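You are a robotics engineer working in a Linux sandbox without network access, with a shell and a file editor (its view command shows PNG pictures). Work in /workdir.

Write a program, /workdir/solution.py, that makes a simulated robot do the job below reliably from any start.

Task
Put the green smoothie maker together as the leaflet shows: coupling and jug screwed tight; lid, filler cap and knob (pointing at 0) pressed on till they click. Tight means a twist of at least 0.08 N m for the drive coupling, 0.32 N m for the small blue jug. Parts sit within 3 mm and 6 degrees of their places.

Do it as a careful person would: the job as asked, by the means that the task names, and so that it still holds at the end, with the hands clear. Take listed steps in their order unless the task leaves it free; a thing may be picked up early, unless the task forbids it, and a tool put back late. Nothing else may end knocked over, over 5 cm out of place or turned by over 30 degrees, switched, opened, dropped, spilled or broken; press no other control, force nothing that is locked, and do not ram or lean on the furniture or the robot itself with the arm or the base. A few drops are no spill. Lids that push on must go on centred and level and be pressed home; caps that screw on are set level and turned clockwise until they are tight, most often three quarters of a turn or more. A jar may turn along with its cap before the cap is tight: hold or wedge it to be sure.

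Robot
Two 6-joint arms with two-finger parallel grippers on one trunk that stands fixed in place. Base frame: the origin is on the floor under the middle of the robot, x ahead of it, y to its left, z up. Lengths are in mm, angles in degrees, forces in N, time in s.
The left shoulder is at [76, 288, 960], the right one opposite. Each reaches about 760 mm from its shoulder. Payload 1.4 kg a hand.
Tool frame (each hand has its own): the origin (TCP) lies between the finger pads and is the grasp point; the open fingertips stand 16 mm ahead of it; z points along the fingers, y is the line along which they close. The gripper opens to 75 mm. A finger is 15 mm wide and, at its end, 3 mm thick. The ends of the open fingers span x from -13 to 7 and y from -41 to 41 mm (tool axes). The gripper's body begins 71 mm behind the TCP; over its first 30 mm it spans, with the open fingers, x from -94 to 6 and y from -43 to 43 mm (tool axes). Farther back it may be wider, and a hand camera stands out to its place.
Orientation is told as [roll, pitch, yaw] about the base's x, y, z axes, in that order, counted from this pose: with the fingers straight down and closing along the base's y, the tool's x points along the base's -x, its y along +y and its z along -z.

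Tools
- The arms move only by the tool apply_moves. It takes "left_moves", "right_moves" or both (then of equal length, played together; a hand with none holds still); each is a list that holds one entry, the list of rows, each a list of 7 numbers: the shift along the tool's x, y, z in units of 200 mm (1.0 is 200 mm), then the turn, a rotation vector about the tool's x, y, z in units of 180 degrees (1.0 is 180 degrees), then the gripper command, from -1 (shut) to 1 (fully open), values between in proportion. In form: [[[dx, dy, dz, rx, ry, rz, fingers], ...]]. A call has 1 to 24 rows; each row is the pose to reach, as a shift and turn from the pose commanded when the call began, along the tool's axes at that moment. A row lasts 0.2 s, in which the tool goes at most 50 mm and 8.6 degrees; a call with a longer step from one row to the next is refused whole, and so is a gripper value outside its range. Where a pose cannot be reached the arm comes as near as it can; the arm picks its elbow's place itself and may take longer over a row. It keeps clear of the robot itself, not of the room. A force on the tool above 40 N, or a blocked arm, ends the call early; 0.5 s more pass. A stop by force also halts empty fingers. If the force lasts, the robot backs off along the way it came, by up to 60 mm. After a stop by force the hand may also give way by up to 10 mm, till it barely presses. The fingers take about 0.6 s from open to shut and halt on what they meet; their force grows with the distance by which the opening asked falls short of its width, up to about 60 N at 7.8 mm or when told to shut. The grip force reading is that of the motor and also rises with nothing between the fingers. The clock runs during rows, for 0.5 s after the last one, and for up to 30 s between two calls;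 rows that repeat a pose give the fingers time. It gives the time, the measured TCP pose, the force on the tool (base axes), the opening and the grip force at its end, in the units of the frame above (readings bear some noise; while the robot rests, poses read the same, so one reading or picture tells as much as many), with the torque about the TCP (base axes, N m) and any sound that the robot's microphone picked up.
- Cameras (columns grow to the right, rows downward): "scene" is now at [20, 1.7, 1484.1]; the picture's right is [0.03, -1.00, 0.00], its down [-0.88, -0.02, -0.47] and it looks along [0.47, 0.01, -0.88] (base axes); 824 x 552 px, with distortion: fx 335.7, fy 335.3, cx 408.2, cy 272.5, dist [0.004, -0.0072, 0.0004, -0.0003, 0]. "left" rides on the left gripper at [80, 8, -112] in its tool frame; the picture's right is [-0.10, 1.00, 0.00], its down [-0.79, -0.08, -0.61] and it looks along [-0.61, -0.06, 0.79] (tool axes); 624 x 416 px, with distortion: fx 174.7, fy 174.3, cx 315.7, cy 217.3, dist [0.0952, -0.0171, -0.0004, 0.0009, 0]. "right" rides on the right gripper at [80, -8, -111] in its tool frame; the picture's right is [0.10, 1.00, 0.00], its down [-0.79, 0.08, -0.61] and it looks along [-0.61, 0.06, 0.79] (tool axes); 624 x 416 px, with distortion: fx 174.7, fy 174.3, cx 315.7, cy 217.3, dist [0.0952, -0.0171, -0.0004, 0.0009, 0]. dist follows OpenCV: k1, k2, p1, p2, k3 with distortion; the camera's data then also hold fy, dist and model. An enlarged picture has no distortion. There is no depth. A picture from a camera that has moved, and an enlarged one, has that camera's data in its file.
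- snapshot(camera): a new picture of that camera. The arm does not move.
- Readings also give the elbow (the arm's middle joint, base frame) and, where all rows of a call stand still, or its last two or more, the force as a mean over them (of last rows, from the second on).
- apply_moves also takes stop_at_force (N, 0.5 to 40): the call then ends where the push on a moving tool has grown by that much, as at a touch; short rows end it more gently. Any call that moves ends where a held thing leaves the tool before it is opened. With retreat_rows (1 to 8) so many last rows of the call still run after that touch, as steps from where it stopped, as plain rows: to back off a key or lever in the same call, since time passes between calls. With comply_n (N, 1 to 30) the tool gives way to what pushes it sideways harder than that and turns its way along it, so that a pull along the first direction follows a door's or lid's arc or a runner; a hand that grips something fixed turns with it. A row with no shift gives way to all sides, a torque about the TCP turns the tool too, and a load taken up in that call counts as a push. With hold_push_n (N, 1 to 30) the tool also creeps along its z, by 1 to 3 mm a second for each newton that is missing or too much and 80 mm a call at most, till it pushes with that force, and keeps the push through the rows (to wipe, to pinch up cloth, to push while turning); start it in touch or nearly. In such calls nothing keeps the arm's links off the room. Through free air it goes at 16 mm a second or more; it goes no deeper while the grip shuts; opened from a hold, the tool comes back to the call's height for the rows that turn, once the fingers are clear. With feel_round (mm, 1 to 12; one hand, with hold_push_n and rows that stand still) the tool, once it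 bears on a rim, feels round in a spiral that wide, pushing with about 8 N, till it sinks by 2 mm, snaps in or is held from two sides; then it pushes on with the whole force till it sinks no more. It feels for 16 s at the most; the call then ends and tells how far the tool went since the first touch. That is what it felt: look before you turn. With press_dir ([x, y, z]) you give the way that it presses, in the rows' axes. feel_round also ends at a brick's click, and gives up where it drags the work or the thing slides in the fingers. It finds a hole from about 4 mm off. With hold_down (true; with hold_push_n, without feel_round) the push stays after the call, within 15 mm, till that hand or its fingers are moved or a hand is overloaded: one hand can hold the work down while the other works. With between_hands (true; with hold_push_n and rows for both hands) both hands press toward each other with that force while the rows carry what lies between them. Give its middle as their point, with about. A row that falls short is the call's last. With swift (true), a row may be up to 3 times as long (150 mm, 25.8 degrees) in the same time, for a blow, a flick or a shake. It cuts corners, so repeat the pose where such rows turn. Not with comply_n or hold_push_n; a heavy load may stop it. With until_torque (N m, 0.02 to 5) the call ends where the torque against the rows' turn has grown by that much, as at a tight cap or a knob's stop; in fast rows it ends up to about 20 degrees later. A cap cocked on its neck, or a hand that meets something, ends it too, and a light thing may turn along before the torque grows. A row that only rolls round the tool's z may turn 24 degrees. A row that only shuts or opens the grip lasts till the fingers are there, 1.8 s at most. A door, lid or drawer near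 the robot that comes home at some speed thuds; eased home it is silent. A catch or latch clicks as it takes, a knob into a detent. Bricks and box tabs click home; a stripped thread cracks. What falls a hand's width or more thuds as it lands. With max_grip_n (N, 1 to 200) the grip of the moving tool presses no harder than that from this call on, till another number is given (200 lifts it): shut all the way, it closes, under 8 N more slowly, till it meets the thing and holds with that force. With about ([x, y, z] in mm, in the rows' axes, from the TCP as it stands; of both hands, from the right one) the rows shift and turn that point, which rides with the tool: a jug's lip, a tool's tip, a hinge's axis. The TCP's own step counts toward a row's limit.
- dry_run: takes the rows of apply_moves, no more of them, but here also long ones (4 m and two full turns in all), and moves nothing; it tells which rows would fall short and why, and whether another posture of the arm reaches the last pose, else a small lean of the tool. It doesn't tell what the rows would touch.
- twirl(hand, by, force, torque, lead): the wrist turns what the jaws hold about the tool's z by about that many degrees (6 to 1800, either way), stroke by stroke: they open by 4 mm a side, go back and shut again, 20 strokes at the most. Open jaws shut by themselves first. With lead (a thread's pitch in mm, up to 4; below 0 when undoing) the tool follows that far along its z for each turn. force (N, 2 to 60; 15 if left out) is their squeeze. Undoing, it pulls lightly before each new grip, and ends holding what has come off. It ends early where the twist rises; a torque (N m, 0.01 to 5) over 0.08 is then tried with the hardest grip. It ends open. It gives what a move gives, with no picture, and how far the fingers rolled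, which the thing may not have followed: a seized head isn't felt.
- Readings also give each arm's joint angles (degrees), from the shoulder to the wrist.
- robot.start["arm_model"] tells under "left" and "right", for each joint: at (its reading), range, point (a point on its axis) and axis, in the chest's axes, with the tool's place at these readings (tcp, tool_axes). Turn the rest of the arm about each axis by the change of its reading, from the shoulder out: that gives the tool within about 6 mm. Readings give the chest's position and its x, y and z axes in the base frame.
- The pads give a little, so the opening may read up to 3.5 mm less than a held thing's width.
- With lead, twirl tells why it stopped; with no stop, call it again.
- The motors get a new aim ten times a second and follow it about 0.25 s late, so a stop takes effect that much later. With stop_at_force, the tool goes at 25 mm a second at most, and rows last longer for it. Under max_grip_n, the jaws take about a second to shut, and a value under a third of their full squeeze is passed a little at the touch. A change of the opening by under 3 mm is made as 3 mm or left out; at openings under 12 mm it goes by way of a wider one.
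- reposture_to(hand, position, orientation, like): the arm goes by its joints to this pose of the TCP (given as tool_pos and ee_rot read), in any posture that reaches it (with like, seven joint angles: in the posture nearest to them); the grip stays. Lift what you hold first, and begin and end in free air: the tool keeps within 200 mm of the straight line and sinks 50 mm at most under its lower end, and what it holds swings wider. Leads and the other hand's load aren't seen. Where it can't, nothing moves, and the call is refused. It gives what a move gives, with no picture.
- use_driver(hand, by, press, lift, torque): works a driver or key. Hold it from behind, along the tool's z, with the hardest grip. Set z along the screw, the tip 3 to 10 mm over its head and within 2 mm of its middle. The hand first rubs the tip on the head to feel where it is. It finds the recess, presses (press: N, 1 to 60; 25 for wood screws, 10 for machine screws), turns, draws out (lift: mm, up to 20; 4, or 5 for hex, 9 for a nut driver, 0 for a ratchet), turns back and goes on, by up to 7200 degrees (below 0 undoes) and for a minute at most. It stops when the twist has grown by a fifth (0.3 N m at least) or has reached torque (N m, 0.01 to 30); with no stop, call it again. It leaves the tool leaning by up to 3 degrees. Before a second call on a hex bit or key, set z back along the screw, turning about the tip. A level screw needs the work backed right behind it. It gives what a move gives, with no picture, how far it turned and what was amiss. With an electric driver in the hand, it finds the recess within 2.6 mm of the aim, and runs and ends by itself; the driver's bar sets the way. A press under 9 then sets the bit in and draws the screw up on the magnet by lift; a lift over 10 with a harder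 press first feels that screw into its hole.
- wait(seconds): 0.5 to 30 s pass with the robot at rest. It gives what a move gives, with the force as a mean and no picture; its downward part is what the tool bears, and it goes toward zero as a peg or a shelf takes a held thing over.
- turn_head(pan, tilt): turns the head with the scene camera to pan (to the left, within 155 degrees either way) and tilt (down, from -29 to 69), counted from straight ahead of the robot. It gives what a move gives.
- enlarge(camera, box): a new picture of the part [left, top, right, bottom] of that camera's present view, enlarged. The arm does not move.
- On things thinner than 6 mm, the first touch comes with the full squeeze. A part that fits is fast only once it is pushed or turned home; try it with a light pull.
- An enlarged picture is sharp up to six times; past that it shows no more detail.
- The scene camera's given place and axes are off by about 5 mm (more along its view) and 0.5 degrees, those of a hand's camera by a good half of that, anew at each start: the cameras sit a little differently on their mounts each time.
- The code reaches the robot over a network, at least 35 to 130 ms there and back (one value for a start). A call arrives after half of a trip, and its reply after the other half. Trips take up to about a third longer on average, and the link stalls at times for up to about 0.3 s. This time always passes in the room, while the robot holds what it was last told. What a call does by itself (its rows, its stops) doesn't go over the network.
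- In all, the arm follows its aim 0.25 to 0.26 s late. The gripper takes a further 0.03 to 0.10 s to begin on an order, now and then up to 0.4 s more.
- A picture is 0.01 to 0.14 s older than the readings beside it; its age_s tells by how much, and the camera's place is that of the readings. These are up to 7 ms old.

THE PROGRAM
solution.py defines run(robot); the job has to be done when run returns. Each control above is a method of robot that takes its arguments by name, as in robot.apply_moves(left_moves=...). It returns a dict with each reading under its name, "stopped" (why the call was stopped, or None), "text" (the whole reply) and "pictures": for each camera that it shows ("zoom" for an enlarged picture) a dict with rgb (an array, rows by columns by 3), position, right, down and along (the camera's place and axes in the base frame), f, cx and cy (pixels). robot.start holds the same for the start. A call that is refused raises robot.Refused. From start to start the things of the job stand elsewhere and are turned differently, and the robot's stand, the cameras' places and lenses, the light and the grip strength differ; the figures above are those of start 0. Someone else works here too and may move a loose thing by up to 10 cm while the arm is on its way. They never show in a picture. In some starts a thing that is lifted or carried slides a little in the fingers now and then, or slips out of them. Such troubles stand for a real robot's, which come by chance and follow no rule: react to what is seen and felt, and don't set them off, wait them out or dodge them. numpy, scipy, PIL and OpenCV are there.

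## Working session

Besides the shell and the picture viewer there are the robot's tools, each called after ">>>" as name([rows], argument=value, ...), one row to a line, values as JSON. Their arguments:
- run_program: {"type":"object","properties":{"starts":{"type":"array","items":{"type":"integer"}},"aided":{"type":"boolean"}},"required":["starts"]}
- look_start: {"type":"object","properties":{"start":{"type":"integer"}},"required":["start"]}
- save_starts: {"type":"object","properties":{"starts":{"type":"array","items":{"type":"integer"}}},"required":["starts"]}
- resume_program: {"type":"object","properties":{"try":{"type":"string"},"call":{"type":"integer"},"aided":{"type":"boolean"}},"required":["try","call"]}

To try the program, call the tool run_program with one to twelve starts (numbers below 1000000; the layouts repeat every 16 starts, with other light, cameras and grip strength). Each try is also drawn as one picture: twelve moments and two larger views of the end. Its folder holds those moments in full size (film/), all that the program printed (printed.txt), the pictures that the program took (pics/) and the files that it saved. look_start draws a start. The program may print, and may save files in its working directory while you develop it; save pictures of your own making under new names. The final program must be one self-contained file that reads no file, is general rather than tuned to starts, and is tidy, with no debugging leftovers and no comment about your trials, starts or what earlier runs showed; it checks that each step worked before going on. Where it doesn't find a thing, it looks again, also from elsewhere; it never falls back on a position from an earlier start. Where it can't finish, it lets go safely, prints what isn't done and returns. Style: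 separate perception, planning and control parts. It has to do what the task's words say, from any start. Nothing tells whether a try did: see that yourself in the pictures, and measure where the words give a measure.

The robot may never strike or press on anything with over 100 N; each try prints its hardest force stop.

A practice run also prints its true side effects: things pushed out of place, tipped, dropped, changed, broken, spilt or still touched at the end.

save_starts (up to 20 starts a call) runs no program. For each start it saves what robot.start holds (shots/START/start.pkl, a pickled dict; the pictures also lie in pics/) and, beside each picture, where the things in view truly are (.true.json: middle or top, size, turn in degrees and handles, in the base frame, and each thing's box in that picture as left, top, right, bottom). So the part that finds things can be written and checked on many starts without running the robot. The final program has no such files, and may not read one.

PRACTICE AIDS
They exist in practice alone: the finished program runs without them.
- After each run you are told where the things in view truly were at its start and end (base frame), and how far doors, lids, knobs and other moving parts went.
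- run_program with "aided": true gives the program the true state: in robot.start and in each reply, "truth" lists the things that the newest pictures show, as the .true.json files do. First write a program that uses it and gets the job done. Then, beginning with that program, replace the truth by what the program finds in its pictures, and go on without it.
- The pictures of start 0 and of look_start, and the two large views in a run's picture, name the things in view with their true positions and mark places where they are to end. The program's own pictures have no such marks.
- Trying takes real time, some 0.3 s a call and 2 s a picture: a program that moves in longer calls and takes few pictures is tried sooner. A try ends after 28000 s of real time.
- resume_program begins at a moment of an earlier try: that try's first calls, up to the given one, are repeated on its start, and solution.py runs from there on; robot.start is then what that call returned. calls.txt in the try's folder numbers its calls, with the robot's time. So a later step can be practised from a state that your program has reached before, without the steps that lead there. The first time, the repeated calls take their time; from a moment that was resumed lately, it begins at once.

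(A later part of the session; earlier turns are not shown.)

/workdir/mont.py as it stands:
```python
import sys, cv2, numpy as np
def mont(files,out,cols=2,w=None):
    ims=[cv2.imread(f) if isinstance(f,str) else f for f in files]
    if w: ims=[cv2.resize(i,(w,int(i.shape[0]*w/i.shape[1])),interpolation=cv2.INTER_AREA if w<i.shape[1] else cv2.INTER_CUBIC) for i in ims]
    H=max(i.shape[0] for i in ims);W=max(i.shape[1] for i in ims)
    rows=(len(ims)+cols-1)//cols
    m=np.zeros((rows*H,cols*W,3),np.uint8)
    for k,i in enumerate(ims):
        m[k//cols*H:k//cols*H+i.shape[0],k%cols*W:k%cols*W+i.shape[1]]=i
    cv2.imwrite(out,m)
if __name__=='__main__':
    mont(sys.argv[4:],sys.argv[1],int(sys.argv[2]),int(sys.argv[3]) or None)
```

```bash
cd /workdir; for s in 10 7 12; do echo "=== $s"; wc runs/012_start$s/log.txt; cut -c1-220 runs/012_start$s/log.txt | tail -45; ls runs/012_start$s/dbg | tr '\n' ' '; done
```

```text
=== 10
  81 1602 8632 runs/012_start10/log.txt
  #31 t48.2 apply  l rows 1 p[414.8 317.5 785.7] F[ 0.6 -0.1  0.9] T[0.02, 0.02, 0.02] w47.6/0 
look knob [414.8 319.4 742.6] yaw 49.6 tilt 0.9 q 0.84 132 true knob [421. 314. 744.] yaw 49.0 tilt 0
  #33 t49.5 apply  l rows 3 p[416.4 317.7 766.2] F[-0.7  0.1  0.8] T[0.03, 0.01, 0.05] w47.6/0 
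  #34 t50.3 apply  l rows 1 p[414.1 314.6 764.5] F[ 0.7  0.3 -0.1] T[0.04, 0.02, 0.0] w47.6/0 
  #35 t51.1 apply  l rows 1 p[417.5 315.2 767.8] F[-0.4  0.8 -0.8] T[-0.01, 0.02, 0.0] w47.6/0 
reach knob [0.2 0.2 0.4]
  #36 t52.6 apply {'max_grip_n': 200} l rows 1 p[419.9 315.8 769.2] F[0.3 0.3 0.4] T[0.04, -0.03, -0.03] w30.8/58 
look knob [417.4 320.4 743.8] yaw 48.5 tilt 1.5 q 0.90 130 true knob [423. 315. 745.] yaw 49.0 tilt 0
  #38 t53.8 apply  l rows 2 p[419.7 315.7 789.5] F[-0.5 -2.2 -1.9] T[-0.02, 0.0, 0.01] w30.8/58 
held knob [417.4 320.6 763.9] yaw 48.7 tilt 2.2 q 0.91 shift [-0.1  0.1  0. ] [0.3 0.8 0.3] true knob [423. 315. 765.] yaw 49.0 tilt 0
  #40 t59.4 apply  l rows 24 p[435.5  49.4 867.2] F[-0.3  0.6 -0.6] T[-0.01, -0.02, -0.03] w30.8/58 
  #41 t61.4 apply  l rows 7 p[416.4 -15.6 834.7] F[-0.3 -0.1  1.1] T[0.04, 0.03, 0.0] w30.8/58 
look base [510.6  -2.8 740.4] yaw -177.4 tilt 0.3 q 0.81 318 true base [517.5  -4.1 740. ] yaw -177.0 tilt 0
held knob [415.4  -7.8 809. ] yaw 93.0 tilt 0.4 q 0.99 shift [-0.4 -0.   0.3] [-0.1 -0.2  0.3] true knob [422. -10. 808.] yaw 93.0 tilt 2
  #44 t62.8 apply  l rows 2 p[415.1 -12.8 817. ] F[-0.3 -0.6  0.9] T[0.0, -0.01, 0.02] w30.8/59 
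look base [509.7  -3.  740. ] yaw -177.8 tilt 1.1 q 0.73 346 true base [517.5  -4.1 740. ] yaw -177.0 tilt 0
  #46 t63.8 apply  l rows 1 p[417.4 -14.4 816.8] F[-1.   0.2  0.8] T[0.05, 0.0, 0.0] w30.8/58 
  #47 t64.6 apply  l rows 1 p[418.  -13.  815.9] F[-1.5  1.   0.1] T[-0.01, -0.06, 0.03] w30.8/58 
lined up knob est [ 0.3  0.7 13.9] yaw 0.0 tilt 0.1 | true (array([-1.6,  0.1, 14.5]), '.] yaw 92.0 tilt 1') lag [ 0.5  1.  -1.1  0.4 -0.5  0.4] clicks 0
  #48 t65.6 apply  l rows 2 p[419.1 -14.3 814.2] F[-0.4 -0.1  0.6] T[-0.01, 0.01, -0.02] w30.8/58 
lower knob est [-1.2 -0.5 12.1] yaw 0.0 tilt 0.5 | true (array([-0.6, -1.9, 12.5]), '.] yaw 92.0 tilt 1') lag [ 0.3  1.1 -0.5  0.3 -0.3  0.4] clicks 0
  #49 t66.6 apply  l rows 2 p[416.8 -12.3 809.3] F[-2.2  1.2  1.8] T[0.0, 0.0, 0.03] w30.8/58 
lower knob est [1.2 1.9 7.3] yaw -0.2 tilt 0.5 | true (array([-2.6,  1.1,  8.5]), '.] yaw 92.0 tilt 1') lag [ 0.3  1.2 -0.6  0.7 -0.3  0.2] clicks 0
  #50 t67.6 apply  l rows 2 p[416.7 -12.4 808.8] F[-0.7  1.   5.5] T[0.02, -0.02, 0.03] w30.8/58 
lower knob est [1.1 2.  6.8] yaw -0.1 tilt 0.4 | true (array([-2.6,  1.1,  8.5]), '.] yaw 92.0 tilt 1') lag [ 0.3  1.6  0.8 -0.7 -0.3 -0.3] clicks 0
  #51 t68.4 apply  l rows 1 p[416.7 -12.3 808.4] F[-1.7 -0.3  7.1] T[0.02, -0.03, -0.03] w30.8/58 
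press 4 knob est [1.3 2.1 6.4] yaw -0.1 tilt 0.5 | true (array([-2.6,  0.1,  8.5]), '.] yaw 92.0 tilt 1') lag [ 0.2  2.1  1.2  0.2 -0.3 -0.3] clicks 0
  #52 t69.5 apply  l rows 2 p[415.9 -12.2 807.1] F[-1.8 -0.3 10.8] T[0.03, -0.05, -0.05] w30.8/58 
press 8 knob est [1.4 2.8 5.1] yaw -0.1 tilt 0.6 | true (array([-2.6,  1.1,  8.5]), '.] yaw 92.0 tilt 1') lag [ 0.3  3.4  1.7  1.4  0.  -0.2] clicks 0
  #53 t70.5 apply  l rows 2 p[415.7 -12.  806.6] F[-0.5  0.2 14.8] T[0.03, -0.07, -0.02] w30.8/58 
press 12 knob est [1.7 3.  4.6] yaw -0.1 tilt 0.7 | true (array([-2.6,  1.1,  8.5]), '.] yaw 92.0 tilt 1') lag [ 0.3  4.8  2.4  2.1 -0.2 -0.1] clicks 0
  #54 t71.5 apply  l rows 2 p[415.4 -12.  805.8] F[-1.3 -1.2 18.9] T[0.03, -0.08, -0.01] w30.8/58 
press 16 knob est [1.7 3.4 3.8] yaw -0.2 tilt 0.8 | true (array([-2.6,  1.1,  8.5]), '.] yaw 92.0 tilt 1') lag [ 0.3  6.   3.2  3.  -0.4 -0.1] clicks 0
  #55 t72.5 apply  l rows 2 p[413.2 -10.  803.3] F[-0.6 -0.9 22.7] T[0.03, -0.11, -0.05] w30.8/57 
press 20 knob est [4.  5.5 1.4] yaw -0.1 tilt 1.3 | true (array([-2.6,  1.1,  8.5]), '.] yaw 92.0 tilt 1') lag [ 0.4  7.4  3.7  3.9 -0.4  0. ] clicks 0
  #56 t73.7 apply  l rows 3 p[412.2  -9.7 801.5] F[-1.9 -0.7 25.8] T[0.05, -0.09, -0.02] w30.8/58 
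press 25 knob est [ 4.6  6.6 -0.4] yaw -0.3 tilt 1.8 | true (array([-2.6,  0.1,  8.5]), '.] yaw 92.0 tilt 1') lag [ 0.4  8.9  4.2  4.3 -0.8  0.1] clicks 0
  #57 t74.8 apply  l rows 3 p[410.2  -8.6 796.5] F[-0.5 -1.2 31.6] T[-0.04, -0.14, 0.01] w30.8/57 
press 30 knob est [ 6.   8.7 -5.3] yaw -0.3 tilt 2.4 | true (array([-2.6,  0.1,  8.5]), '.] yaw 92.0 tilt 1') lag [ 0.5 10.1  5.9  5.2 -0.9  0.1] clicks 0
held knob [406.9  -0.4 771.4] yaw 91.9 tilt 2.9 q 0.99 shift [-0.6  0.1  0.4] [ 0.1  0.  -0.1] true knob [421.  -9. 783.] yaw 92.0 tilt 1
pressed knob est [ 6.3  9.1 -4.8] yaw -0.4 tilt 2.4 | true (array([-2.6,  0.1,  8.5]), '.] yaw 92.0 tilt 1') lag [ 0.4 10.2  5.8  5.3 -1.   0.1] clicks 0
  #59 t77.2 apply  l rows 8 p[416.1 -13.1 808.8] F[-0.1 -0.9  6.7] T[0.01, -0.04, -0.01] w30.8/58 
  #60 t78.2 apply  l rows 1 p[412.6 -10.3 803.5] F[0.  0.2 0.3] T[-0.01, -0.04, 0.02] w47.8/0 
  #61 t79.4 apply  l rows 3 p[411.4  -9.  831.5] F[ 0.7 -0.5 -0.2] T[-0.03, -0.04, 0.01] w47.8/0 
look knob [410.9  -4.1 783.7] yaw 91.7 tilt 1.1 q 0.44 132 true knob [416.  -7. 771.] yaw 93.0 tilt 30
001_base.jpg 002_base.jpg 003_base.jpg 004_base.jpg 005_base.jpg 006_base.jpg 007_base.jpg 008_base.jpg 009_knob.jpg 010_knob.jpg 011_knob.jpg 012_held-knob.jpg 013_base.jpg 014_held-knob.jpg 015_base.jpg 016_held-knob.jpg 017_knob.jpg === 7
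  210  4321 23813 runs/012_start7/log.txt
  #135 t187.2 apply  l rows 1 p[479.3  -5.3 863.8] F[-1.9  1.5  1.2] T[0.01, 0.0, -0.02] w42.2/0 
  #136 t187.9 apply  l rows 1 p[479.1  -2.3 863.4] F[-1.3  1.   0.5] T[0.02, 0.03, 0.01] w42.2/0 
  #137 t190.3 apply {'max_grip_n': 30} l rows 1 p[479.5   2.5 861.9] F[0.7 0.  0.1] T[-0.01, 0.03, -0.01] w0.3/0 
  #138 t192.1 apply {'until_torque': 0.2} l rows 6 p[476.8   5.9 853.2] F[ 2.8 -1.7 -0.3] T[-0.02, 0.01, 0.04] w0.3/0 
turn 7 30 [  0.4   1.6 -30.4] [-5.1  2.2 -9.2] coupling [491. -32. 832.] yaw 159.0 tilt 0 base  yaw -112.0 tilt 0 lag [ 0.3 -0.8  0.5  0.3 -0.1  0.1]
  #139 t193.8 apply {'until_torque': 0.2} l rows 6 p[478.3   7.9 855. ] F[-1.7  0.4  0.5] T[-0.01, -0.03, 0.01] w0.3/0 
turn 7 60 [  0.3   2.  -59.9] [-5.4  3.9 -7.7] coupling [491. -32. 832.] yaw 159.0 tilt 0 base  yaw -112.0 tilt 0 lag [ 0.2  0.7 -0.4  0.3 -0.4  0.4]
  #140 t195.6 apply {'until_torque': 0.2} l rows 6 p[480.4   8.2 854.3] F[-2.1  0.6  0.2] T[0.02, 0.0, 0.03] w0.3/0 
turn 7 90 [ -0.3   2.  -90. ] [-4.6  5.3 -8.3] coupling [491. -32. 832.] yaw 159.0 tilt 0 base  yaw -112.0 tilt 0 lag [ 0.1  0.8 -0.8  0.5 -0.1  0.4]
held coupling [475.1  11.6 825. ] yaw -60.3 tilt 1.2 q 0.45 shift [-0.4  3.  -7.3] [-0.2  0.1 -0. ] true coupling [491. -32. 832.] yaw 159.0 tilt 0
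  #142 t196.5 apply  l rows 1 p[481.7   5.9 857.4] F[ 1.  -0.1 -0.4] T[0.02, -0.03, -0.02] w0.3/0 
  #143 t198.0 apply  l rows 1 p[484.9   6.9 858.1] F[-0.9  0.2  0.9] T[0.0, 0.0, 0.01] w42.3/0 
  #144 t203.2 apply  l rows 23 p[508.7  -2.3 863.5] F[-2.   2.2  0.7] T[-0.02, -0.04, -0.01] w42.3/0 
look coupling [478.8   3.7 838.7] yaw -60.7 tilt 1.5 q 0.40 123 true coupling [491. -32. 832.] yaw 159.0 tilt 0
  #146 t204.2 apply  l rows 2 p[484.8  -3.7 864.6] F[ 4.1 -2.2  2. ] T[0.05, 0.02, -0.04] w42.2/0 
  #147 t205.0 apply  l rows 1 p[484.   -3.9 863.1] F[2.4 0.1 3.7] T[0.13, -0.02, -0.06] w42.3/0 
  #148 t205.8 apply  l rows 1 p[483.8  -4.2 863.3] F[ 4.3 -2.3  4.7] T[0.14, 0.04, -0.07] w42.3/0 
  #149 t206.5 apply  l rows 1 p[483.7  -4.1 862.8] F[ 2.3 -0.3  5.2] T[0.14, -0.03, -0.05] w42.3/0 
  #150 t208.7 apply {'max_grip_n': 30} l rows 1 p[468.4  -1.  850.8] F[0.5 1.  3.6] T[-0.02, 0.0, 0.01] w0.0/0 
  #151 t210.4 apply {'until_torque': 0.2} l rows 6 p[469.8   2.2 851.7] F[ 0.2 -0.4  2.2] T[0.03, -0.02, 0.07] w0.0/0 
turn 8 30 [ -0.6  -0.2 -30. ] [-0.7 -4.   0.4] coupling [491. -31. 832.] yaw 159.0 tilt 0 base  yaw -112.0 tilt 0 lag [ 0.5 -0.1  0.8  1.1 -0.1  0.8]
  #152 t212.2 apply {'until_torque': 0.2} l rows 6 p[467.6   2.9 851.5] F[-0.2 -2.7  0.1] T[-0.03, -0.01, 0.05] w0.0/0 
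turn 8 60 [ -1.6   0.4 -60.5] [-5.9 -7.5 -0.1] coupling [491. -31. 832.] yaw 159.0 tilt 0 base  yaw -112.0 tilt 0 lag [ 0.7  1.3 -0.1  1.1  1.2  1. ]
  #153 t214.2 apply {'until_torque': 0.2} l rows 6 p[466.2   4.3 851.3] F[-5.  -0.1  2.2] T[-0.01, -0.02, 0.04] w0.0/0 
turn 8 90 [ -2.8   1.  -91. ] [-12.   -8.3  -0.2] coupling [491. -31. 832.] yaw 159.0 tilt 0 base  yaw -112.0 tilt 0 lag [ 0.9  1.2  0.  -0.2  2.2  1. ]
held coupling [466.1  -0.4 828.1] yaw -151.7 tilt 3.3 q 0.31 shift [ 1.8  2.7 -6.8] [ 0.1 -0.1  0. ] true coupling [491. -31. 832.] yaw 159.0 tilt 0
  #155 t215.1 apply  l rows 1 p[465.3   3.  852.5] F[ 0.  -0.1  0.4] T[0.06, 0.0, 0.03] w0.0/0 
  #156 t220.6 apply  l rows 1 p[465.3   2.8 852.3] F[-0.6 -1.2 -0.1] T[0.2, -0.06, 0.45] w0.0/0 
  #157 t226.0 apply  l rows 24 p[506.1  -6.7 862.9] F[-1.7  1.2 -0.3] T[0.0, 0.01, -0.01] w41.5/0 
look coupling [463.   -5.2 840. ] yaw -151.9 tilt 3.5 q 0.30 146 true coupling [515. -29. 832.] yaw -159.0 tilt 0
  #159 t227.1 apply  l rows 2 p[477.2 -14.8 864.7] F[ 2.4 -0.1  2.8] T[0.05, -0.01, -0.02] w41.5/0 
  #160 t227.9 apply  l rows 1 p[473.4 -16.2 864. ] F[ 3.5 -2.1  3.1] T[0.07, -0.05, -0.02] w41.5/0 
  #161 t228.9 apply  l rows 1 p[472.7 -16.  863.3] F[ 1.5 -0.1  2.6] T[0.09, -0.05, -0.02] w41.5/0 
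  #162 t229.7 apply  l rows 1 p[471.9 -15.9 863.3] F[1.9 0.2 4.2] T[0.09, -0.05, 0.01] w41.5/0 
  #163 t231.8 apply {'max_grip_n': 30} l rows 1 p[469.  -11.7 861.5] F[2.6 1.8 1.6] T[0.01, -0.02, -0.02] w0.0/0 
  #164 t233.6 apply {'until_torque': 0.2} l rows 6 p[472.1 -10.2 860.7] F[ 1.7 -1.6  1.8] T[0.02, -0.01, 0.04] w0.0/0 
turn 9 30 [  0.2  -0.6 -29.2] [ 4.   1.9 -1.5] coupling [504. -29. 832.] yaw -153.0 tilt 0 base  yaw -109.0 tilt 0 lag [ 0.1 -0.2  0.6  1.8 -1.1  0.6]
  #165 t235.5 apply {'until_torque': 0.2} l rows 6 p[472.  -10.6 860.2] F[-1.6  1.4  0.3] T[-0.05, -0.05, 0.03] w0.0/0 
turn 9 60 [  0.6  -0.7 -59.2] [ 7.2  2.7 -2.2] coupling [504. -29. 832.] yaw -153.0 tilt 0 base  yaw -109.0 tilt 0 lag [-0.   0.9 -0.2  2.5 -0.9  0.3]
  #166 t237.4 apply {'until_torque': 0.2} l rows 6 p[472.2 -10.5 861.6] F[-3.1  1.1  0.2] T[-0.03, -0.02, 0.0] w0.0/0 
turn 9 91 [  1.6  -1.3 -90.1] [10.3  1.5 -0.8] coupling [504. -29. 832.] yaw -153.0 tilt 0 base  yaw -109.0 tilt 0 lag [ 0.   1.1 -0.2  2.8 -1.1  0.1]
held coupling [466.   -2.  831.7] yaw 118.1 tilt 2.4 q 0.37 shift [-7.8  0.3 -3.6] [-0.5 -0.2  0. ] true coupling [504. -29. 832.] yaw -153.0 tilt 0
  #168 t238.3 apply  l rows 1 p[473.5  -9.9 862.4] F[-0.2  0.8  0. ] T[0.03, -0.01, 0.03] w0.0/0 
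  #169 t239.5 apply  l rows 1 p[482.8  -7.7 865. ] F[-1.4  2.3  0.9] T[-0.02, -0.03, -0.04] w41.8/0 
  #170 t240.4 apply  l rows 2 p[481.8  -7.4 895. ] F[-0.9  0.4 -1.1] T[-0.01, -0.04, 0.03] w41.8/0 
001_base.jpg 002_base.jpg 003_base.jpg 004_base.jpg 005_base.jpg 006_base.jpg 007_base.jpg 008_base.jpg 009_coupling.jpg 010_coupling.jpg 011_coupling.jpg 012_held-coupling.jpg 013_base.jpg 014_held-coupling.jpg 015_base.jpg 016_held-coupling.jpg 017_coupling.jpg 018_held-coupling.jpg 019_coupling.jpg 020_held-coupling.jpg 021_coupling.jpg 022_held-coupling.jpg 023_coupling.jpg 024_held-coupling.jpg 025_coupling.jpg 026_held-coupling.jpg 027_coupling.jpg 028_held-coupling.jpg 029_coupling.jpg 030_held-coupling.jpg 031_coupling.jpg 032_held-coupling.jpg 033_coupling.jpg 034_held-coupling.jpg === 12
  93 1754 9402 runs/012_start12/log.txt
look base [506.1   1.9 740.1] yaw -180.0 tilt 0.4 q 0.85 273 true base [517.5  -1.6 740. ] yaw 179.0 tilt 0
held foot [503.    2.2 865.9] yaw -89.2 tilt 0.7 q 0.68 shift [ 0.  -0.1  0. ] [-0.2  0.   1.1] true foot [513.   0. 865.] yaw -84.0 tilt 1
  #44 t58.9 apply  l rows 2 p[510.   19.4 899.4] F[ 2.9 -2.9 -0.4] T[0.0, 0.01, -0.02] w3.6/60 
look base [506.4   1.9 740.2] yaw -180.0 tilt 0.5 q 0.73 248 true base [517.5  -1.6 740. ] yaw 179.0 tilt 0
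  #46 t59.9 apply  l rows 1 p[510.7  21.6 896.5] F[ 3.  -2.   0.9] T[0.02, 0.01, 0.0] w3.6/60 
  #47 t60.7 apply  l rows 1 p[511.4  22.5 896.6] F[-0.1 -1.  -0.9] T[0.02, 0.03, 0.01] w3.6/60 
  #48 t61.5 apply  l rows 1 p[512.5  22.5 899.1] F[ 2.  -1.1  0.2] T[0.0, 0.02, 0.01] w3.6/60 
  #49 t62.3 apply  l rows 1 p[511.   21.9 902. ] F[ 4.  -1.8  0.2] T[0.0, 0.0, -0.01] w3.6/60 
lined up foot est [-0.8 -1.  16.4] yaw 0.0 tilt 0.1 | true (array([-2.5,  2.6, 15.2]), '] yaw -84.0 tilt 1') lag [ 0.1 -1.3 -1.1  0.3 -0.3  0. ] clicks 0
  #50 t63.4 apply  l rows 2 p[512.6  21.  897.3] F[-1.1  0.6 -0.4] T[0.0, -0.03, 0.01] w3.6/60 
lower foot est [-0.5  1.1 11.8] yaw 0.1 tilt 0.2 | true (array([-0.5,  0.6, 13.2]), '] yaw -84.0 tilt 1') lag [-0.   0.8 -0.6  0.4 -0.1 -0. ] clicks 0
  #51 t64.4 apply  l rows 2 p[511.5  19.1 894.5] F[ 1.9 -0.7  8. ] T[0.14, 0.12, 0.01] w3.6/61 
lower foot est [0.2 0.5 8.9] yaw 0.1 tilt 0.1 | true (array([-0.5,  1.6, 11.2]), '] yaw -84.0 tilt 1') lag [-0.2  1.   1.2 -0.   0.3 -0.1] clicks 0
  #52 t65.5 apply  l rows 2 p[511.   19.2 895.7] F[ 1.  -0.9  3.9] T[0.08, 0.08, -0.02] w3.6/60 
lower foot est [ 0.3  0.4 10.2] yaw 0.0 tilt 0.5 | true (array([-0.5,  1.6, 11.2]), '] yaw -84.0 tilt 1') lag [-0.2  0.7  0.3  0.5  0.2  0. ] clicks 0
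held foot [506.3   2.4 843.5] yaw -88.4 tilt 0.9 q 0.70 shift [-0.2  0.   0. ] [-0.   0.2  1.6] true foot [517.   0. 844.] yaw -84.0 tilt 1
  #54 t66.6 apply  l rows 1 p[510.5  20.  895.6] F[-2.2  1.8 -0.7] T[0.02, -0.02, 0.0] w3.6/60 
  #55 t67.6 apply  l rows 1 p[510.8  20.2 895.8] F[-1.7  1.9 -0.1] T[0.03, -0.03, -0.02] w23.7/0 
  #56 t68.8 apply  l rows 3 p[510.9  19.7 929.4] F[-0.4  1.8 -0.5] T[-0.02, -0.04, -0.02] w23.7/0 
look foot [505.2   3.9 843.3] yaw -84.2 tilt 0.1 q 0.76 367 true foot [516.   0. 844.] yaw -84.0 tilt 0
plan ring 1.4025255943017318 25 -1 -10 -35
  #58 t73.9 apply  l rows 15 p[532.3 179.5 814.1] F[ 0.  -0.8  0.6] T[0.02, 0.01, 0.02] w23.7/0 
look ring [509.3 221.  749.6] yaw -83.0 tilt 0.3 q 0.72 330 true ring [525. 216. 752.] yaw -83.0 tilt 0
  #60 t74.9 apply  l rows 1 p[517.5 183.6 786.1] F[ 0.4 -0.4  1.4] T[-0.02, 0.07, 0.01] w23.7/0 
look ring [509.1 220.9 750. ] yaw -83.0 tilt 0.4 q 0.73 289 true ring [525. 216. 752.] yaw -83.0 tilt 0
  #62 t76.1 apply  l rows 2 p[518.2 185.  777. ] F[-0.1  0.4  1.8] T[0.02, 0.0, -0.02] w23.7/0 
reach ring [ 0.3 -0.8 -0.7]
  #63 t78.7 apply {'max_grip_n': 15} l rows 1 p[518.4 185.8 777.4] F[-0.8 -0.3  1.9] T[0.03, 0.02, -0.02] w5.3/19 
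look ring [509.2 220.2 751. ] yaw -83.0 tilt 0.9 q 0.69 258 true ring [527. 215. 752.] yaw -87.0 tilt 1
  #65 t79.9 apply  l rows 2 p[518.1 186.2 794.2] F[ 0.1  0.3 -0.7] T[0.0, -0.06, -0.01] w5.3/19 
held ring [509.5 220.6 767. ] yaw -83.0 tilt 1.6 q 0.66 shift [ 1.2  0.3 -0.9] [ 0.6 -0.3 -0. ] true ring [525. 216. 767.] yaw -87.0 tilt 1
  #67 t84.2 apply  l rows 17 p[496.4 -32.4 929.6] F[-0.4  0.6 -0.1] T[0.05, 0.02, 0.05] w5.3/19 
look foot [504.7   2.7 844.3] yaw -84.4 tilt 0.3 q 0.78 338 true foot [516.   0. 844.] yaw -84.0 tilt 0
held ring [506.5   3.2 900.4] yaw -108.0 tilt 0.4 q 0.72 shift [ 0.8 -0.2 -0.2] [-0.3  0.3 -0. ] true ring [518.   0. 900.] yaw -112.0 tilt 0
  #70 t85.8 apply  l rows 3 p[492.7 -31.1 907.7] F[ 2.5 -0.8  1.1] T[0.04, 0.04, 0.0] w5.3/19 
look foot [504.7   2.6 845.6] yaw -84.4 tilt 0.4 q 0.78 259 true foot [516.   0. 844.] yaw -84.0 tilt 0
  #72 t86.8 apply  l rows 1 p[493.8 -31.5 908.2] F[-1.5  2.2 -1. ] T[0.03, -0.02, 0.01] w5.3/19 
  #73 t87.7 apply  l rows 1 p[495.4 -33.3 912.6] F[-2.6  0.7 -0.6] T[-0.01, -0.04, -0.01] w5.3/20 
  #74 t88.5 apply  l rows 1 p[493.1 -32.5 908.4] F[ 0.7 -0.7  0.4] T[0.03, -0.04, 0.02] w5.3/19 
  #75 t89.3 apply  l rows 1 p[496.3 -31.7 911.3] F[-3.8  2.1 -1.2] T[0.0, -0.02, -0.02] w5.3/19 
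lined up ring est [ 1.2  0.5 17.1] yaw -0.1 tilt 0.3 | true (array([ 1., -2., 19.]), ' yaw -113.0 tilt 0') lag [ 0.3  1.  -0.9  0.1 -0.3 -0.1] clicks 0
  #76 t90.1 apply  l rows 1 p[497.5 -32.6 912.8] F[-2.3  1.9 -0.8] T[-0.03, -0.06, -0.03] w5.3/19 
  #77 t91.6 apply  l rows 1 p[497.6 -32.7 912.9] F[-1.9  1.4  0.4] T[0.03, -0.01, 0.0] w14.3/0 
  #78 t92.8 apply  l rows 3 p[497.5 -31.6 945.7] F[-2.6  1.6 -0.8] T[-0.04, -0.03, 0.0] w14.3/0 
look ring [507.5   0.1 870.5] yaw -84.4 tilt 8.3 q 0.64 318 true ring [518.  -2. 861.] yaw -114.0 tilt 13
001_base.jpg 002_base.jpg 003_base.jpg 004_base.jpg 005_base.jpg 006_base.jpg 007_base.jpg 008_base.jpg 009_foot.jpg 010_foot.jpg 011_foot.jpg 012_held-foot.jpg 013_base.jpg 014_held-foot.jpg 015_base.jpg 016_held-foot.jpg 017_foot.jpg 018_ring.jpg 019_ring.jpg 020_ring.jpg 021_held-ring.jpg 022_foot.jpg 023_held-ring.jpg 024_foot.jpg 025_ring.jpg 
```

```bash
cd /workdir; sed -n 30,165p runs/012_start7/log.txt | cut -c1-200
```

```text
  #25 t41.1 apply  l rows 1 p[527.3  34.5 852.9] F[ 1.5 -0.6 -0.6] T[0.03, -0.02, 0.04] w32.5/0 
  #26 t42.4 apply  l rows 3 p[526.6  33.7 895.6] F[-0.9 -0.4 -0.5] T[0.0, -0.06, 0.03] w32.5/0 
look base [510.7   3.8 740.9] yaw 176.1 tilt 0.2 q 0.97 455 true base [513.4   2.5 740. ] yaw 176.0 tilt 0
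  #28 t45.5 apply  l rows 11 p[477.4 170.7 800.4] F[-0.1  0.6  1. ] T[0.03, 0.0, 0.02] w45.6/0 
look coupling [478.5 172.5 740.9] yaw -88.0 tilt 0.2 q 0.90 148 true coupling [479. 171. 744.] yaw -88.0 tilt 0
  #30 t46.6 apply  l rows 1 p[478.  171.1 779.4] F[ 0.6 -0.5 -0.1] T[0.02, 0.03, 0.03] w45.6/0 
look coupling [477.9 172.3 742.1] yaw -88.0 tilt 0.2 q 0.94 148 true coupling [479. 171. 744.] yaw -88.0 tilt 0
  #32 t47.9 apply  l rows 3 p[476.9 170.1 763.6] F[-0.2 -0.7  1.2] T[-0.04, 0.01, 0.0] w45.6/0 
reach coupling [-0.8  0.5  0.2]
  #33 t49.4 apply {'max_grip_n': 30} l rows 1 p[477.4 169.7 763.1] F[-1.1  0.5  2.2] T[0.0, 0.02, -0.01] w27.5/27 
look coupling [477.7 172.8 742.3] yaw -88.0 tilt 0.6 q 0.82 127 true coupling [480. 172. 744.] yaw -87.0 tilt 1
  #35 t50.5 apply  l rows 2 p[475.7 170.4 781.2] F[ 0.1  0.  -1.1] T[0.0, -0.02, 0.0] w27.5/27 
held coupling [476.  173.7 760.4] yaw -88.0 tilt 1.0 q 0.89 shift [-0.1  0.1  0.1] [ 0.2 -0.  -0. ] true coupling [478. 173. 761.] yaw -87.0 tilt 1
  #37 t55.2 apply  l rows 20 p[507.8  -3.4 887.3] F[-1.3  2.1  0.1] T[0.01, 0.0, 0.0] w27.5/27 
look base [510.7   3.6 740.1] yaw 175.9 tilt 0.3 q 0.94 389 true base [513.4   2.5 740. ] yaw 176.0 tilt 0
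held coupling [509.7   2.5 867. ] yaw -59.4 tilt 0.1 q 0.87 shift [-0.1 -0.   0.1] [-0.   0.1 -0. ] true coupling [511.   1. 867.] yaw -58.0 tilt 0
  #40 t56.7 apply  l rows 3 p[510.1  -1.3 872.4] F[ 0.   0.2 -0.4] T[0.0, 0.04, 0.03] w27.5/27 
look base [510.7   4.  740.1] yaw 175.2 tilt 0.2 q 0.94 340 true base [513.4   2.5 740. ] yaw 176.0 tilt 0
  #42 t57.7 apply  l rows 1 p[510.2  -0.8 870.4] F[ 1.9 -0.3  0.9] T[-0.01, 0.01, 0.02] w27.5/27 
  #43 t58.4 apply  l rows 1 p[508.6   2.3 862.8] F[ 0.3 -0.8  0. ] T[-0.02, 0.04, 0.03] w27.5/27 
  #44 t59.2 apply  l rows 1 p[508.9  -1.4 868.2] F[ 2.1 -2.6  1.1] T[0.02, 0.01, 0.0] w27.5/27 
  #45 t60.0 apply  l rows 1 p[508.2  -3.  868. ] F[ 0.3 -1.2 -0.7] T[0.03, -0.02, 0.01] w27.5/27 
lined up coupling est [ 0.4 -0.4 14.7] yaw 0.0 tilt 0.1 | true (array([-2.4, -0.5, 13.8]), '] yaw -59.0 tilt 0') lag [-0.2 -0.5  0.4 -0.2 -0.4  0.2] clicks 0
  #46 t60.9 apply  l rows 2 p[508.5  -2.4 864.5] F[ 0.6 -0.2  0.8] T[-0.05, -0.01, 0.01] w27.5/27 
lower coupling est [ 0.6 -1.2 11.2] yaw -0.3 tilt 0.1 | true (array([-2.4, -1.5, 10.8]), '] yaw -59.0 tilt 0') lag [-0.   0.6  0.4 -0.1 -0.2  0.2] clicks 0
  #47 t61.9 apply  l rows 2 p[507.8   0.9 859.5] F[-2.3  0.9  3.5] T[-0.03, 0.01, -0.02] w27.5/27 
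lower coupling est [-2.2 -1.5  6.3] yaw 0.0 tilt 0.6 | true (array([-4.4,  0.5,  6.8]), '] yaw -59.0 tilt 0') lag [ 0.2  1.1  0.5  0.   0.  -0.2] clicks 0
  #48 t62.8 apply  l rows 2 p[508.1   0.9 859.3] F[ 0.6 -0.3  7.4] T[0.06, -0.01, 0.02] w27.5/27 
lower coupling est [-2.  -1.3  6.1] yaw -0.2 tilt 0.5 | true (array([-4.4,  0.5,  6.8]), '] yaw -59.0 tilt 0') lag [ 0.2  1.5  1.1 -0.7  0.   0.1] clicks 0
  #49 t64.6 apply {'until_torque': 0.2} l rows 6 p[508.8   2.5 860.6] F[ 2.3 -2.1  2.8] T[0.04, 0.0, 0.0] w27.5/27 
turn 0 30 [  0.2  -0.3 -29.8] [ 1.5 -0.3  0.8] coupling [511.   4. 840.] yaw -89.0 tilt 1 base ] yaw 176.0 tilt 0 lag [ 0.3 -0.1  1.   1.  -0.8  0.4]
  #50 t66.4 apply {'until_torque': 0.2} l rows 6 p[508.2   5.2 860. ] F[-1.5  1.4  0.3] T[0.01, -0.01, 0.07] w27.5/27 
turn 0 60 [  0.2  -0.  -59.7] [ 0.6  0.2 -0.1] coupling [510.   5. 840.] yaw -118.0 tilt 1 base ] yaw 176.0 tilt 0 lag [ 0.3  1.4 -0.3  1.5 -0.4  0.5]
  #51 t68.1 apply {'until_torque': 0.2} l rows 6 p[509.3   6.9 859.7] F[-3.   1.1  1.5] T[0.0, -0.04, 0.0] w27.5/27 
turn 0 89 [  0.2   0.4 -89. ] [ 0.4  0.2 -0.3] coupling [511.   6. 840.] yaw -148.0 tilt 1 base ] yaw 176.0 tilt 0 lag [ 0.3  1.   0.5  0.5 -0.2  0.5]
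held coupling [509.    6.  838.7] yaw -149.1 tilt 0.9 q 0.87 shift [ 0.1  0.  -0. ] [ 0.2 -0.3 -0. ] true coupling [511.   6. 840.] yaw -148.0 tilt 1
  #53 t69.0 apply  l rows 1 p[510.1   6.9 860.5] F[-1.9  1.   0. ] T[0.0, 0.03, -0.03] w27.5/27 
  #54 t70.0 apply  l rows 1 p[510.2   7.  860.7] F[-0.1  0.6  0.5] T[0.02, 0.01, -0.01] w42.5/0 
  #55 t75.3 apply  l rows 23 p[508.6  -2.8 867. ] F[-3.1  2.6 -1.2] T[-0.04, -0.02, 0.02] w42.5/0 
look coupling [514.1  10.2 832.2] yaw -149.3 tilt 0.8 q 0.61 148 true coupling [511.   9. 830.] yaw -148.0 tilt 27
  #57 t76.2 apply  l rows 1 p[513.1   6.  855.2] F[ 0.   0.2 -0.1] T[0.0, 0.02, 0.0] w42.5/0 
  #58 t77.0 apply  l rows 1 p[513.7   7.1 851.6] F[-0.5  0.7  0.7] T[0.0, -0.02, 0.0] w42.5/0 
  #59 t78.3 apply {'max_grip_n': 30} l rows 1 p[514.    7.1 851.6] F[0.1 0.5 0.2] T[0.02, 0.01, 0.02] w29.6/26 
  #60 t80.1 apply {'until_torque': 0.2} l rows 6 p[513.1   8.4 851.6] F[ 0.4 -1.4  2.2] T[-0.01, 0.04, 0.01] w29.6/26 
turn 1 30 [  0.1   0.3 -30. ] [-0.8 -0.5 -0.5] coupling [510.  11. 830.] yaw -180.0 tilt 29 base ] yaw 176.0 tilt 0 lag [ 0.3 -0.2  1.1  0.4 -0.5  0.4]
  #61 t81.9 apply {'until_torque': 0.2} l rows 6 p[510.9  12.6 851.4] F[-3.5  0.8  0.5] T[0.01, 0.0, 0.05] w29.6/26 
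turn 1 60 [  0.3   1.2 -59.8] [-3.9  2.1 -1. ] coupling [510.  16. 830.] yaw 151.0 tilt 29 base ] yaw 176.0 tilt 0 lag [ 0.4  1.4 -0.1  0.2 -0.5  0.5]
  #62 t83.7 apply {'until_torque': 0.2} l rows 6 p[513.7  16.  851.2] F[-3.8  1.   0.5] T[0.03, 0.0, 0.04] w29.6/26 
turn 1 90 [ -0.1   1.2 -89.7] [-1.9  5.1 -1.1] coupling [514.  20. 830.] yaw 120.0 tilt 30 base ] yaw 176.0 tilt 0 lag [ 0.1  1.3 -0.1 -0.  -0.2  0.3]
held coupling [507.3  13.3 834.9] yaw 121.0 tilt 0.1 q 0.55 shift [-5.3 -2.2  4.2] [-0.  -0.2 -0. ] true coupling [514.  20. 830.] yaw 120.0 tilt 30
  #64 t84.5 apply  l rows 1 p[514.5  14.3 852.3] F[-0.8  0.9  0.7] T[0.01, -0.02, 0.01] w29.6/26 
  #65 t85.5 apply  l rows 1 p[516.4  14.2 852.4] F[ 1.2 -0.7  1.6] T[0.06, 0.01, -0.01] w41.5/0 
  #66 t90.7 apply  l rows 23 p[508.5  -2.8 863.2] F[-3.2  2.4 -0.4] T[-0.03, -0.05, -0.03] w41.5/0 
look coupling [505.1  15.1 829.8] yaw 120.6 tilt 0.2 q 0.63 100 true coupling [501.  20. 832.] yaw 132.0 tilt 0
  #68 t91.6 apply  l rows 1 p[509.1   1.6 863.4] F[ 2.  -2.5  3. ] T[0.07, 0.05, 0.01] w41.5/0 
  #69 t92.3 apply  l rows 1 p[509.1   2.2 862.3] F[-2.2 -1.3  5.7] T[0.12, 0.03, 0.07] w41.5/0 
  #70 t93.1 apply  l rows 1 p[509.6   4.4 861.2] F[-0.3 -3.   6.8] T[0.08, 0.03, 0.03] w41.3/0 
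  #71 t93.9 apply  l rows 1 p[509.7   4.6 860.7] F[-0.7 -2.   6.4] T[0.09, 0.08, 0.03] w41.3/0 
  #72 t96.7 apply {'max_grip_n': 30} l rows 1 p[513.6  17.7 858.7] F[-0.3 -0.8  8.6] T[0.03, 0.01, -0.03] w3.1/28 
  #73 t98.5 apply {'until_torque': 0.2} l rows 6 p[516.6  16.7 860.4] F[-0.3  0.5  3.3] T[0.01, 0.0, -0.01] w2.9/28 
turn 2 30 [  0.5  -0.2 -29.4] [1.8 2.7 1.1] coupling [512.  21. 832.] yaw 103.0 tilt 0 base ] yaw 176.0 tilt 0 lag [ 0.1  0.1  0.8  0.8 -1.1  0.4]
  #74 t100.3 apply {'until_torque': 0.2} l rows 6 p[517.   12.7 860.8] F[0.5 0.6 0.9] T[-0.03, -0.01, 0.01] w2.9/28 
turn 2 60 [  0.8  -0.2 -59.5] [2.4 1.8 1.2] coupling [514.  19. 832.] yaw 73.0 tilt 1 base ] yaw 176.0 tilt 0 lag [ 0.2  1.5 -0.1  1.4 -1.   0.4]
  #75 t102.1 apply {'until_torque': 0.2} l rows 6 p[516.5  10.8 860. ] F[-3.1  2.   1.5] T[0.03, -0.02, 0.01] w2.9/28 
turn 2 91 [  1.   -0.4 -90.3] [4.8 3.5 0.4] coupling [518.  19. 832.] yaw 43.0 tilt 1 base ] yaw 176.0 tilt 0 lag [ 0.1  1.6 -0.6  1.9 -0.8  0.4]
held coupling [515.   17.  830.6] yaw 30.2 tilt 1.0 q 0.88 shift [ 5.1 -1.3  0.7] [0.3 0.6 0. ] true coupling [518.  18. 832.] yaw 43.0 tilt 1
  #77 t103.0 apply  l rows 1 p[516.6  10.1 861.3] F[-0.8 -0.1  0.4] T[-0.02, 0.02, -0.01] w2.9/28 
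  #78 t104.0 apply  l rows 1 p[517.3  11.1 861.2] F[-0.9  0.3 -1.2] T[-0.02, -0.04, 0.03] w41.8/0 
  #79 t109.1 apply  l rows 23 p[509.7  -3.2 860.6] F[-2.   1.8 -0.5] T[-0.02, -0.01, -0.01] w41.8/0 
look coupling [513.3  17.5 827.9] yaw 30.1 tilt 1.0 q 0.66 92 true coupling [497.  16. 832.] yaw 52.0 tilt 0
  #81 t110.0 apply  l rows 1 p[514.7   9.3 852.9] F[-0.1 -0.4  0.9] T[-0.03, 0.01, 0.02] w41.8/0 
  #82 t110.8 apply  l rows 1 p[514.1  10.8 852. ] F[ 0.5 -1.7  2.5] T[0.01, 0.03, 0.04] w41.8/0 
  #83 t111.5 apply  l rows 1 p[514.2  11.6 851.6] F[-1.8  0.2  0.4] T[0.02, -0.02, 0.05] w41.8/0 
  #84 t112.3 apply  l rows 1 p[514.2  11.6 851.4] F[-2.5  0.4  0.2] T[0.03, -0.02, 0.05] w41.8/0 
  #85 t114.6 apply {'max_grip_n': 30} l rows 1 p[517.6  17.5 851.2] F[ 1.  -1.4  2.1] T[0.01, 0.01, 0.01] w0.0/0 
  #86 t116.4 apply {'until_torque': 0.2} l rows 6 p[517.9  17.3 852.1] F[ 1.4 -0.7  3. ] T[0.02, -0.01, 0.08] w0.0/0 
turn 3 30 [  0.1   0.3 -29.7] [-1.1  0.3  0.4] coupling [497.  16. 832.] yaw 56.0 tilt 0 base ] yaw 176.0 tilt 0 lag [ 0.3  0.   1.   0.3 -0.6  0.6]
  #87 t118.2 apply {'until_torque': 0.2} l rows 6 p[518.3  18.  851.3] F[-2.5  0.6 -0.1] T[-0.04, 0.0, 0.02] w0.0/0 
turn 3 60 [  0.2   0.7 -59.9] [-0.7  2.8 -0.6] coupling [497.  16. 832.] yaw 56.0 tilt 0 base ] yaw 176.0 tilt 0 lag [ 0.1  1.2  0.1  0.5 -0.3  0.1]
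  #88 t119.9 apply {'until_torque': 0.2} l rows 6 p[518.6  17.5 851.3] F[-2.7  0.8  0.6] T[0.01, -0.03, 0.02] w0.0/0 
turn 3 91 [  0.2   0.5 -90.2] [ 0.4  3.9 -0.6] coupling [497.  16. 832.] yaw 56.0 tilt 0 base ] yaw 176.0 tilt 0 lag [ 0.1  1.4 -0.3  0.7 -0.2  0.3]
held coupling [505.6  20.7 824.7] yaw -60.0 tilt 1.0 q 0.75 shift [-8.7 -0.7 -2. ] [ 0.4 -0.2  0. ] true coupling [497.  16. 832.] yaw 56.0 tilt 0
  #90 t120.8 apply  l rows 1 p[518.7  16.2 852.3] F[-1.7 -0.3 -0.4] T[-0.01, -0.04, 0.02] w0.0/0 
  #91 t126.4 apply  l rows 1 p[523.8  16.2 852.8] F[-2.7 -0.4 -0.4] T[0.0, -0.15, 0.44] w23.1/0 
  #92 t131.5 apply  l rows 23 p[489.3   1.  853.7] F[-4.8  0.1  4.2] T[0.84, 0.72, -0.19] w25.3/0 
look coupling [506.2   5.5 823.5] yaw -60.3 tilt 1.0 q 0.36 78 true coupling [481. -28. 832.] yaw 127.0 tilt 0
  #94 t132.6 apply  l rows 2 p[487.9   6.  856. ] F[-0.2 -4.9  6.8] T[0.88, 0.58, 0.08] w25.3/0 
  #95 t133.4 apply  l rows 1 p[488.3   7.7 855.3] F[-3.4 -5.9  9. ] T[0.87, 0.77, 0.15] w25.3/0 
  #96 t134.1 apply  l rows 1 p[488.6   8.1 854.8] F[-1.5 -4.9 11.1] T[1.01, 0.76, 0.18] w25.3/0 
  #97 t134.9 apply  l rows 1 p[488.4   8.5 854.2] F[-4.4 -2.3  8.2] T[0.83, 0.66, 0.04] w25.3/0 
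  #98 t136.5 apply {'max_grip_n': 30} l rows 1 p[501.1  13.1 849.8] F[-4.2 -0.5  7.7] T[-0.01, 0.04, 0.01] w0.0/31 
  #99 t138.2 apply {'until_torque': 0.2} l rows 6 p[499.4  13.9 851.7] F[-0.1 -0.6  4.2] T[0.02, 0.03, 0.03] w0.0/30 
turn 4 30 [ -0.5   0.1 -30.3] [-1.  -3.3  1.4] coupling [485. -25. 832.] yaw 131.0 tilt 0 base  yaw -112.0 tilt 0 lag [ 0.4 -0.1  1.2  0.5  0.1  0.5]
  #100 t140.0 apply {'until_torque': 0.2} l rows 6 p[499.2  17.6 851. ] F[-2.7  0.1  0.8] T[-0.01, -0.06, 0.03] w0.0/31 
turn 4 60 [ -0.5   0.2 -60.3] [-2.4 -3.5  0.4] coupling [485. -25. 832.] yaw 131.0 tilt 0 base  yaw -112.0 tilt 0 lag [ 0.5  1.4 -0.1  1.1  0.3  0.5]
  #101 t141.9 apply {'until_torque': 0.2} l rows 6 p[498.2  18.7 850.9] F[-4.1  0.6  2.1] T[0.0, -0.01, 0.04] w0.0/31 
turn 4 90 [ -1.6   0.5 -90.6] [-6.6 -5.4  0.5] coupling [485. -25. 832.] yaw 131.0 tilt 0 base  yaw -112.0 tilt 0 lag [0.6 1.3 0.  0.2 1.4 0.6]
held coupling [489.9   9.5 833.7] yaw -150.8 tilt 2.1 q 0.62 shift [-8.4 -4.   7.4] [-0.1  0.1 -0. ] true coupling [485. -25. 832.] yaw 131.0 tilt 0
  #103 t142.7 apply  l rows 1 p[499.4  17.2 852.3] F[0.  0.1 0.4] T[0.0, 0.01, 0.02] w0.0/31 
  #104 t143.7 apply  l rows 1 p[494.4  11.3 855.1] F[-1.3 -1.5  2.8] T[0.0, -0.07, 0.07] w41.5/0 
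  #105 t148.9 apply  l rows 23 p[509.1  -2.5 863.5] F[-2.3  2.2 -0.1] T[0.0, 0.01, 0.01] w42.3/0 
look coupling [485.7   6.2 833.4] yaw -151.0 tilt 2.3 q 0.38 85 true coupling [498. -33. 832.] yaw 130.0 tilt 0
  #107 t149.8 apply  l rows 1 p[501.1  -1.9 864.7] F[ 2.3 -1.8  2.6] T[0.05, -0.01, -0.03] w42.3/0 
  #108 t150.5 apply  l rows 1 p[500.   -2.7 863.8] F[ 3.1 -0.9  5.8] T[0.13, 0.0, -0.06] w42.3/0 
  #109 t151.3 apply  l rows 1 p[499.8  -2.8 863.1] F[ 2.9 -0.1  4.8] T[0.1, -0.03, -0.04] w42.3/0 
  #110 t152.0 apply  l rows 1 p[499.5  -2.9 863.1] F[ 3.1 -1.8  5.7] T[0.14, 0.01, -0.04] w42.3/0 
  #111 t154.4 apply {'max_grip_n': 30} l rows 1 p[483.1  -0.7 850.8] F[-0.5  0.5  2.6] T[-0.01, 0.0, -0.01] w0.0/7 
  #112 t156.2 apply {'until_torque': 0.2} l rows 6 p[484.2   3.5 851.9] F[ 1.2 -1.4  2.8] T[0.03, 0.02, 0.02] w0.0/8 
turn 5 30 [ -0.5  -0.4 -30.1] [ 0.1 -3.5  0.6] coupling [498. -33. 832.] yaw 130.0 tilt 0 base  yaw -112.0 tilt 0 lag [ 0.4  0.   0.7  1.4 -0.2  0.6]
  #113 t158.1 apply {'until_torque': 0.2} l rows 6 p[484.4   9.4 851.2] F[-2.8  0.6  2.1] T[0.01, -0.02, 0.01] w0.0/8 
turn 5 60 [ -0.3   0.3 -60.2] [-1.8 -2.5 -0.4] coupling [498. -33. 832.] yaw 130.0 tilt 0 base  yaw -112.0 tilt 0 lag [ 0.4  1.2 -0.   1.1  0.1  0.5]
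  #114 t159.9 apply {'until_torque': 0.2} l rows 6 p[487.3  15.1 851. ] F[-1.2  1.9  0.3] T[-0.01, -0.01, -0.03] w0.0/8 
turn 5 90 [ -0.6   0.4 -89.8] [-3.  -0.1 -0.6] coupling [498. -33. 832.] yaw 130.0 tilt 0 base  yaw -112.0 tilt 0 lag [ 0.3  1.5 -0.6  0.9  0.4  0.6]
held coupling [488.2   8.  834.6] yaw 119.2 tilt 2.8 q 0.00 shift [0. 0. 0.] [0. 0. 0.] true coupling [498. -33. 832.] yaw 130.0 tilt 0
  #116 t160.8 apply  l rows 1 p[489.3  14.7 852.2] F[ 1.5 -0.8  0.3] T[0.05, 0.03, 0.02] w0.0/8 
  #117 t161.8 apply  l rows 1 p[493.8  11.2 855.8] F[-0.6 -0.5  2.4] T[0.04, -0.04, 0.03] w40.0/0 
  #118 t167.0 apply  l rows 23 p[509.   -2.5 863.6] F[-1.2  1.2 -0.4] T[0.0, -0.01, 0.0] w41.8/0 
look coupling [486.5   6.7 832.8] yaw 119.3 tilt 2.6 q 0.37 82 true coupling [501. -34. 832.] yaw 131.0 tilt 0
  #120 t167.8 apply  l rows 1 p[499.4  -2.4 864.8] F[ 2.9 -2.2  2.4] T[0.1, 0.01, -0.07] w41.7/0 
  #121 t168.6 apply  l rows 1 p[494.9  -1.6 863.6] F[0.7 0.4 2.3] T[0.02, -0.05, -0.04] w41.7/0 
  #122 t169.3 apply  l rows 1 p[492.3  -1.  863. ] F[-1.8  1.1  0.9] T[0.01, -0.03, -0.03] w41.8/0 
  #123 t170.1 apply  l rows 1 p[492.2  -1.2 863.2] F[ 2.2 -0.7  3.5] T[0.09, 0.04, -0.04] w41.8/0 
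  #124 t172.3 apply {'max_grip_n': 30} l rows 1 p[481.1   0.5 852.8] F[-0.9  0.1  0.9] T[0.02, 0.02, 0.02] w0.0/0 
  #125 t174.0 apply {'until_torque': 0.2} l rows 6 p[482.4   5.6 851.6] F[-0.7 -0.1  0.4] T[0.01, 0.0, 0.06] w0.0/0 
turn 6 30 [ -0.5   0.1 -30. ] [-0.7 -2.9 -1.7] coupling [501. -33. 832.] yaw 131.0 tilt 0 base  yaw -112.0 tilt 0 lag [ 0.4 -0.3  0.9  1.  -0.1  0.7]
  #126 t175.8 apply {'until_torque': 0.2} l rows 6 p[483.1  12.1 851.5] F[-1.8  0.1  1.4] T[0.01, -0.04, -0.01] w0.0/0 
turn 6 60 [  0.    0.6 -60. ] [-3.  -1.1 -2.1] coupling [501. -33. 832.] yaw 131.0 tilt 0 base  yaw -112.0 tilt 0 lag [ 0.5  1.2 -0.3  1.  -0.3  0.5]
  #127 t177.6 apply {'until_torque': 0.2} l rows 6 p[487.4  15.7 851.1] F[-3.   0.3  1.8] T[-0.02, 0.01, 0.04] w0.0/0 
turn 6 90 [ -0.4   1.  -89.7] [-3.7 -0.2 -2.5] coupling [501. -33. 832.] yaw 131.0 tilt 0 base  yaw -112.0 tilt 0 lag [ 0.4  1.1 -0.2  0.5  0.1  0.6]
held coupling [477.5   4.2 837.3] yaw 29.6 tilt 3.0 q 0.63 shift [-9.1 -2.9  4. ] [ 0.1 -0.4 -0. ] true coupling [501. -33. 832.] yaw 131.0 tilt 0
  #129 t178.4 apply  l rows 1 p[489.4  14.3 854.2] F[ 1.6 -0.9 -0.3] T[0.04, 0.01, 0.02] w0.0/0 
  #130 t179.4 apply  l rows 1 p[493.8  10.9 856.4] F[-0.9  0.1  2. ] T[-0.02, -0.09, 0.05] w41.0/0 
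  #131 t184.8 apply  l rows 23 p[508.   -3.  867.7] F[-3.2  2.5 -0.2] T[-0.01, -0.02, -0.05] w42.2/0 
look coupling [476.4   1.9 842.8] yaw 29.6 tilt 2.7 q 0.34 140 true coupling [501. -33. 832.] yaw 131.0 tilt 0
  #133 t185.7 apply  l rows 1 p[484.7  -7.9 863.7] F[ 3.5 -3.6  0.8] T[0.02, -0.01, -0.09] w42.2/0 
  #134 t186.4 apply  l rows 1 p[481.1  -9.7 864.8] F[ 3.1 -2.5 -0.4] T[-0.03, -0.03, -0.01] w42.2/0 
```

```bash
cd /workdir; d=runs/012_start7/dbg; python3 mont.py /tmp/m.png 3 520 $d/014* $d/015* $d/016* $d/017* $d/018* $d/019* $d/022* $d/024* $d/026*
```

```text
(no output)
```

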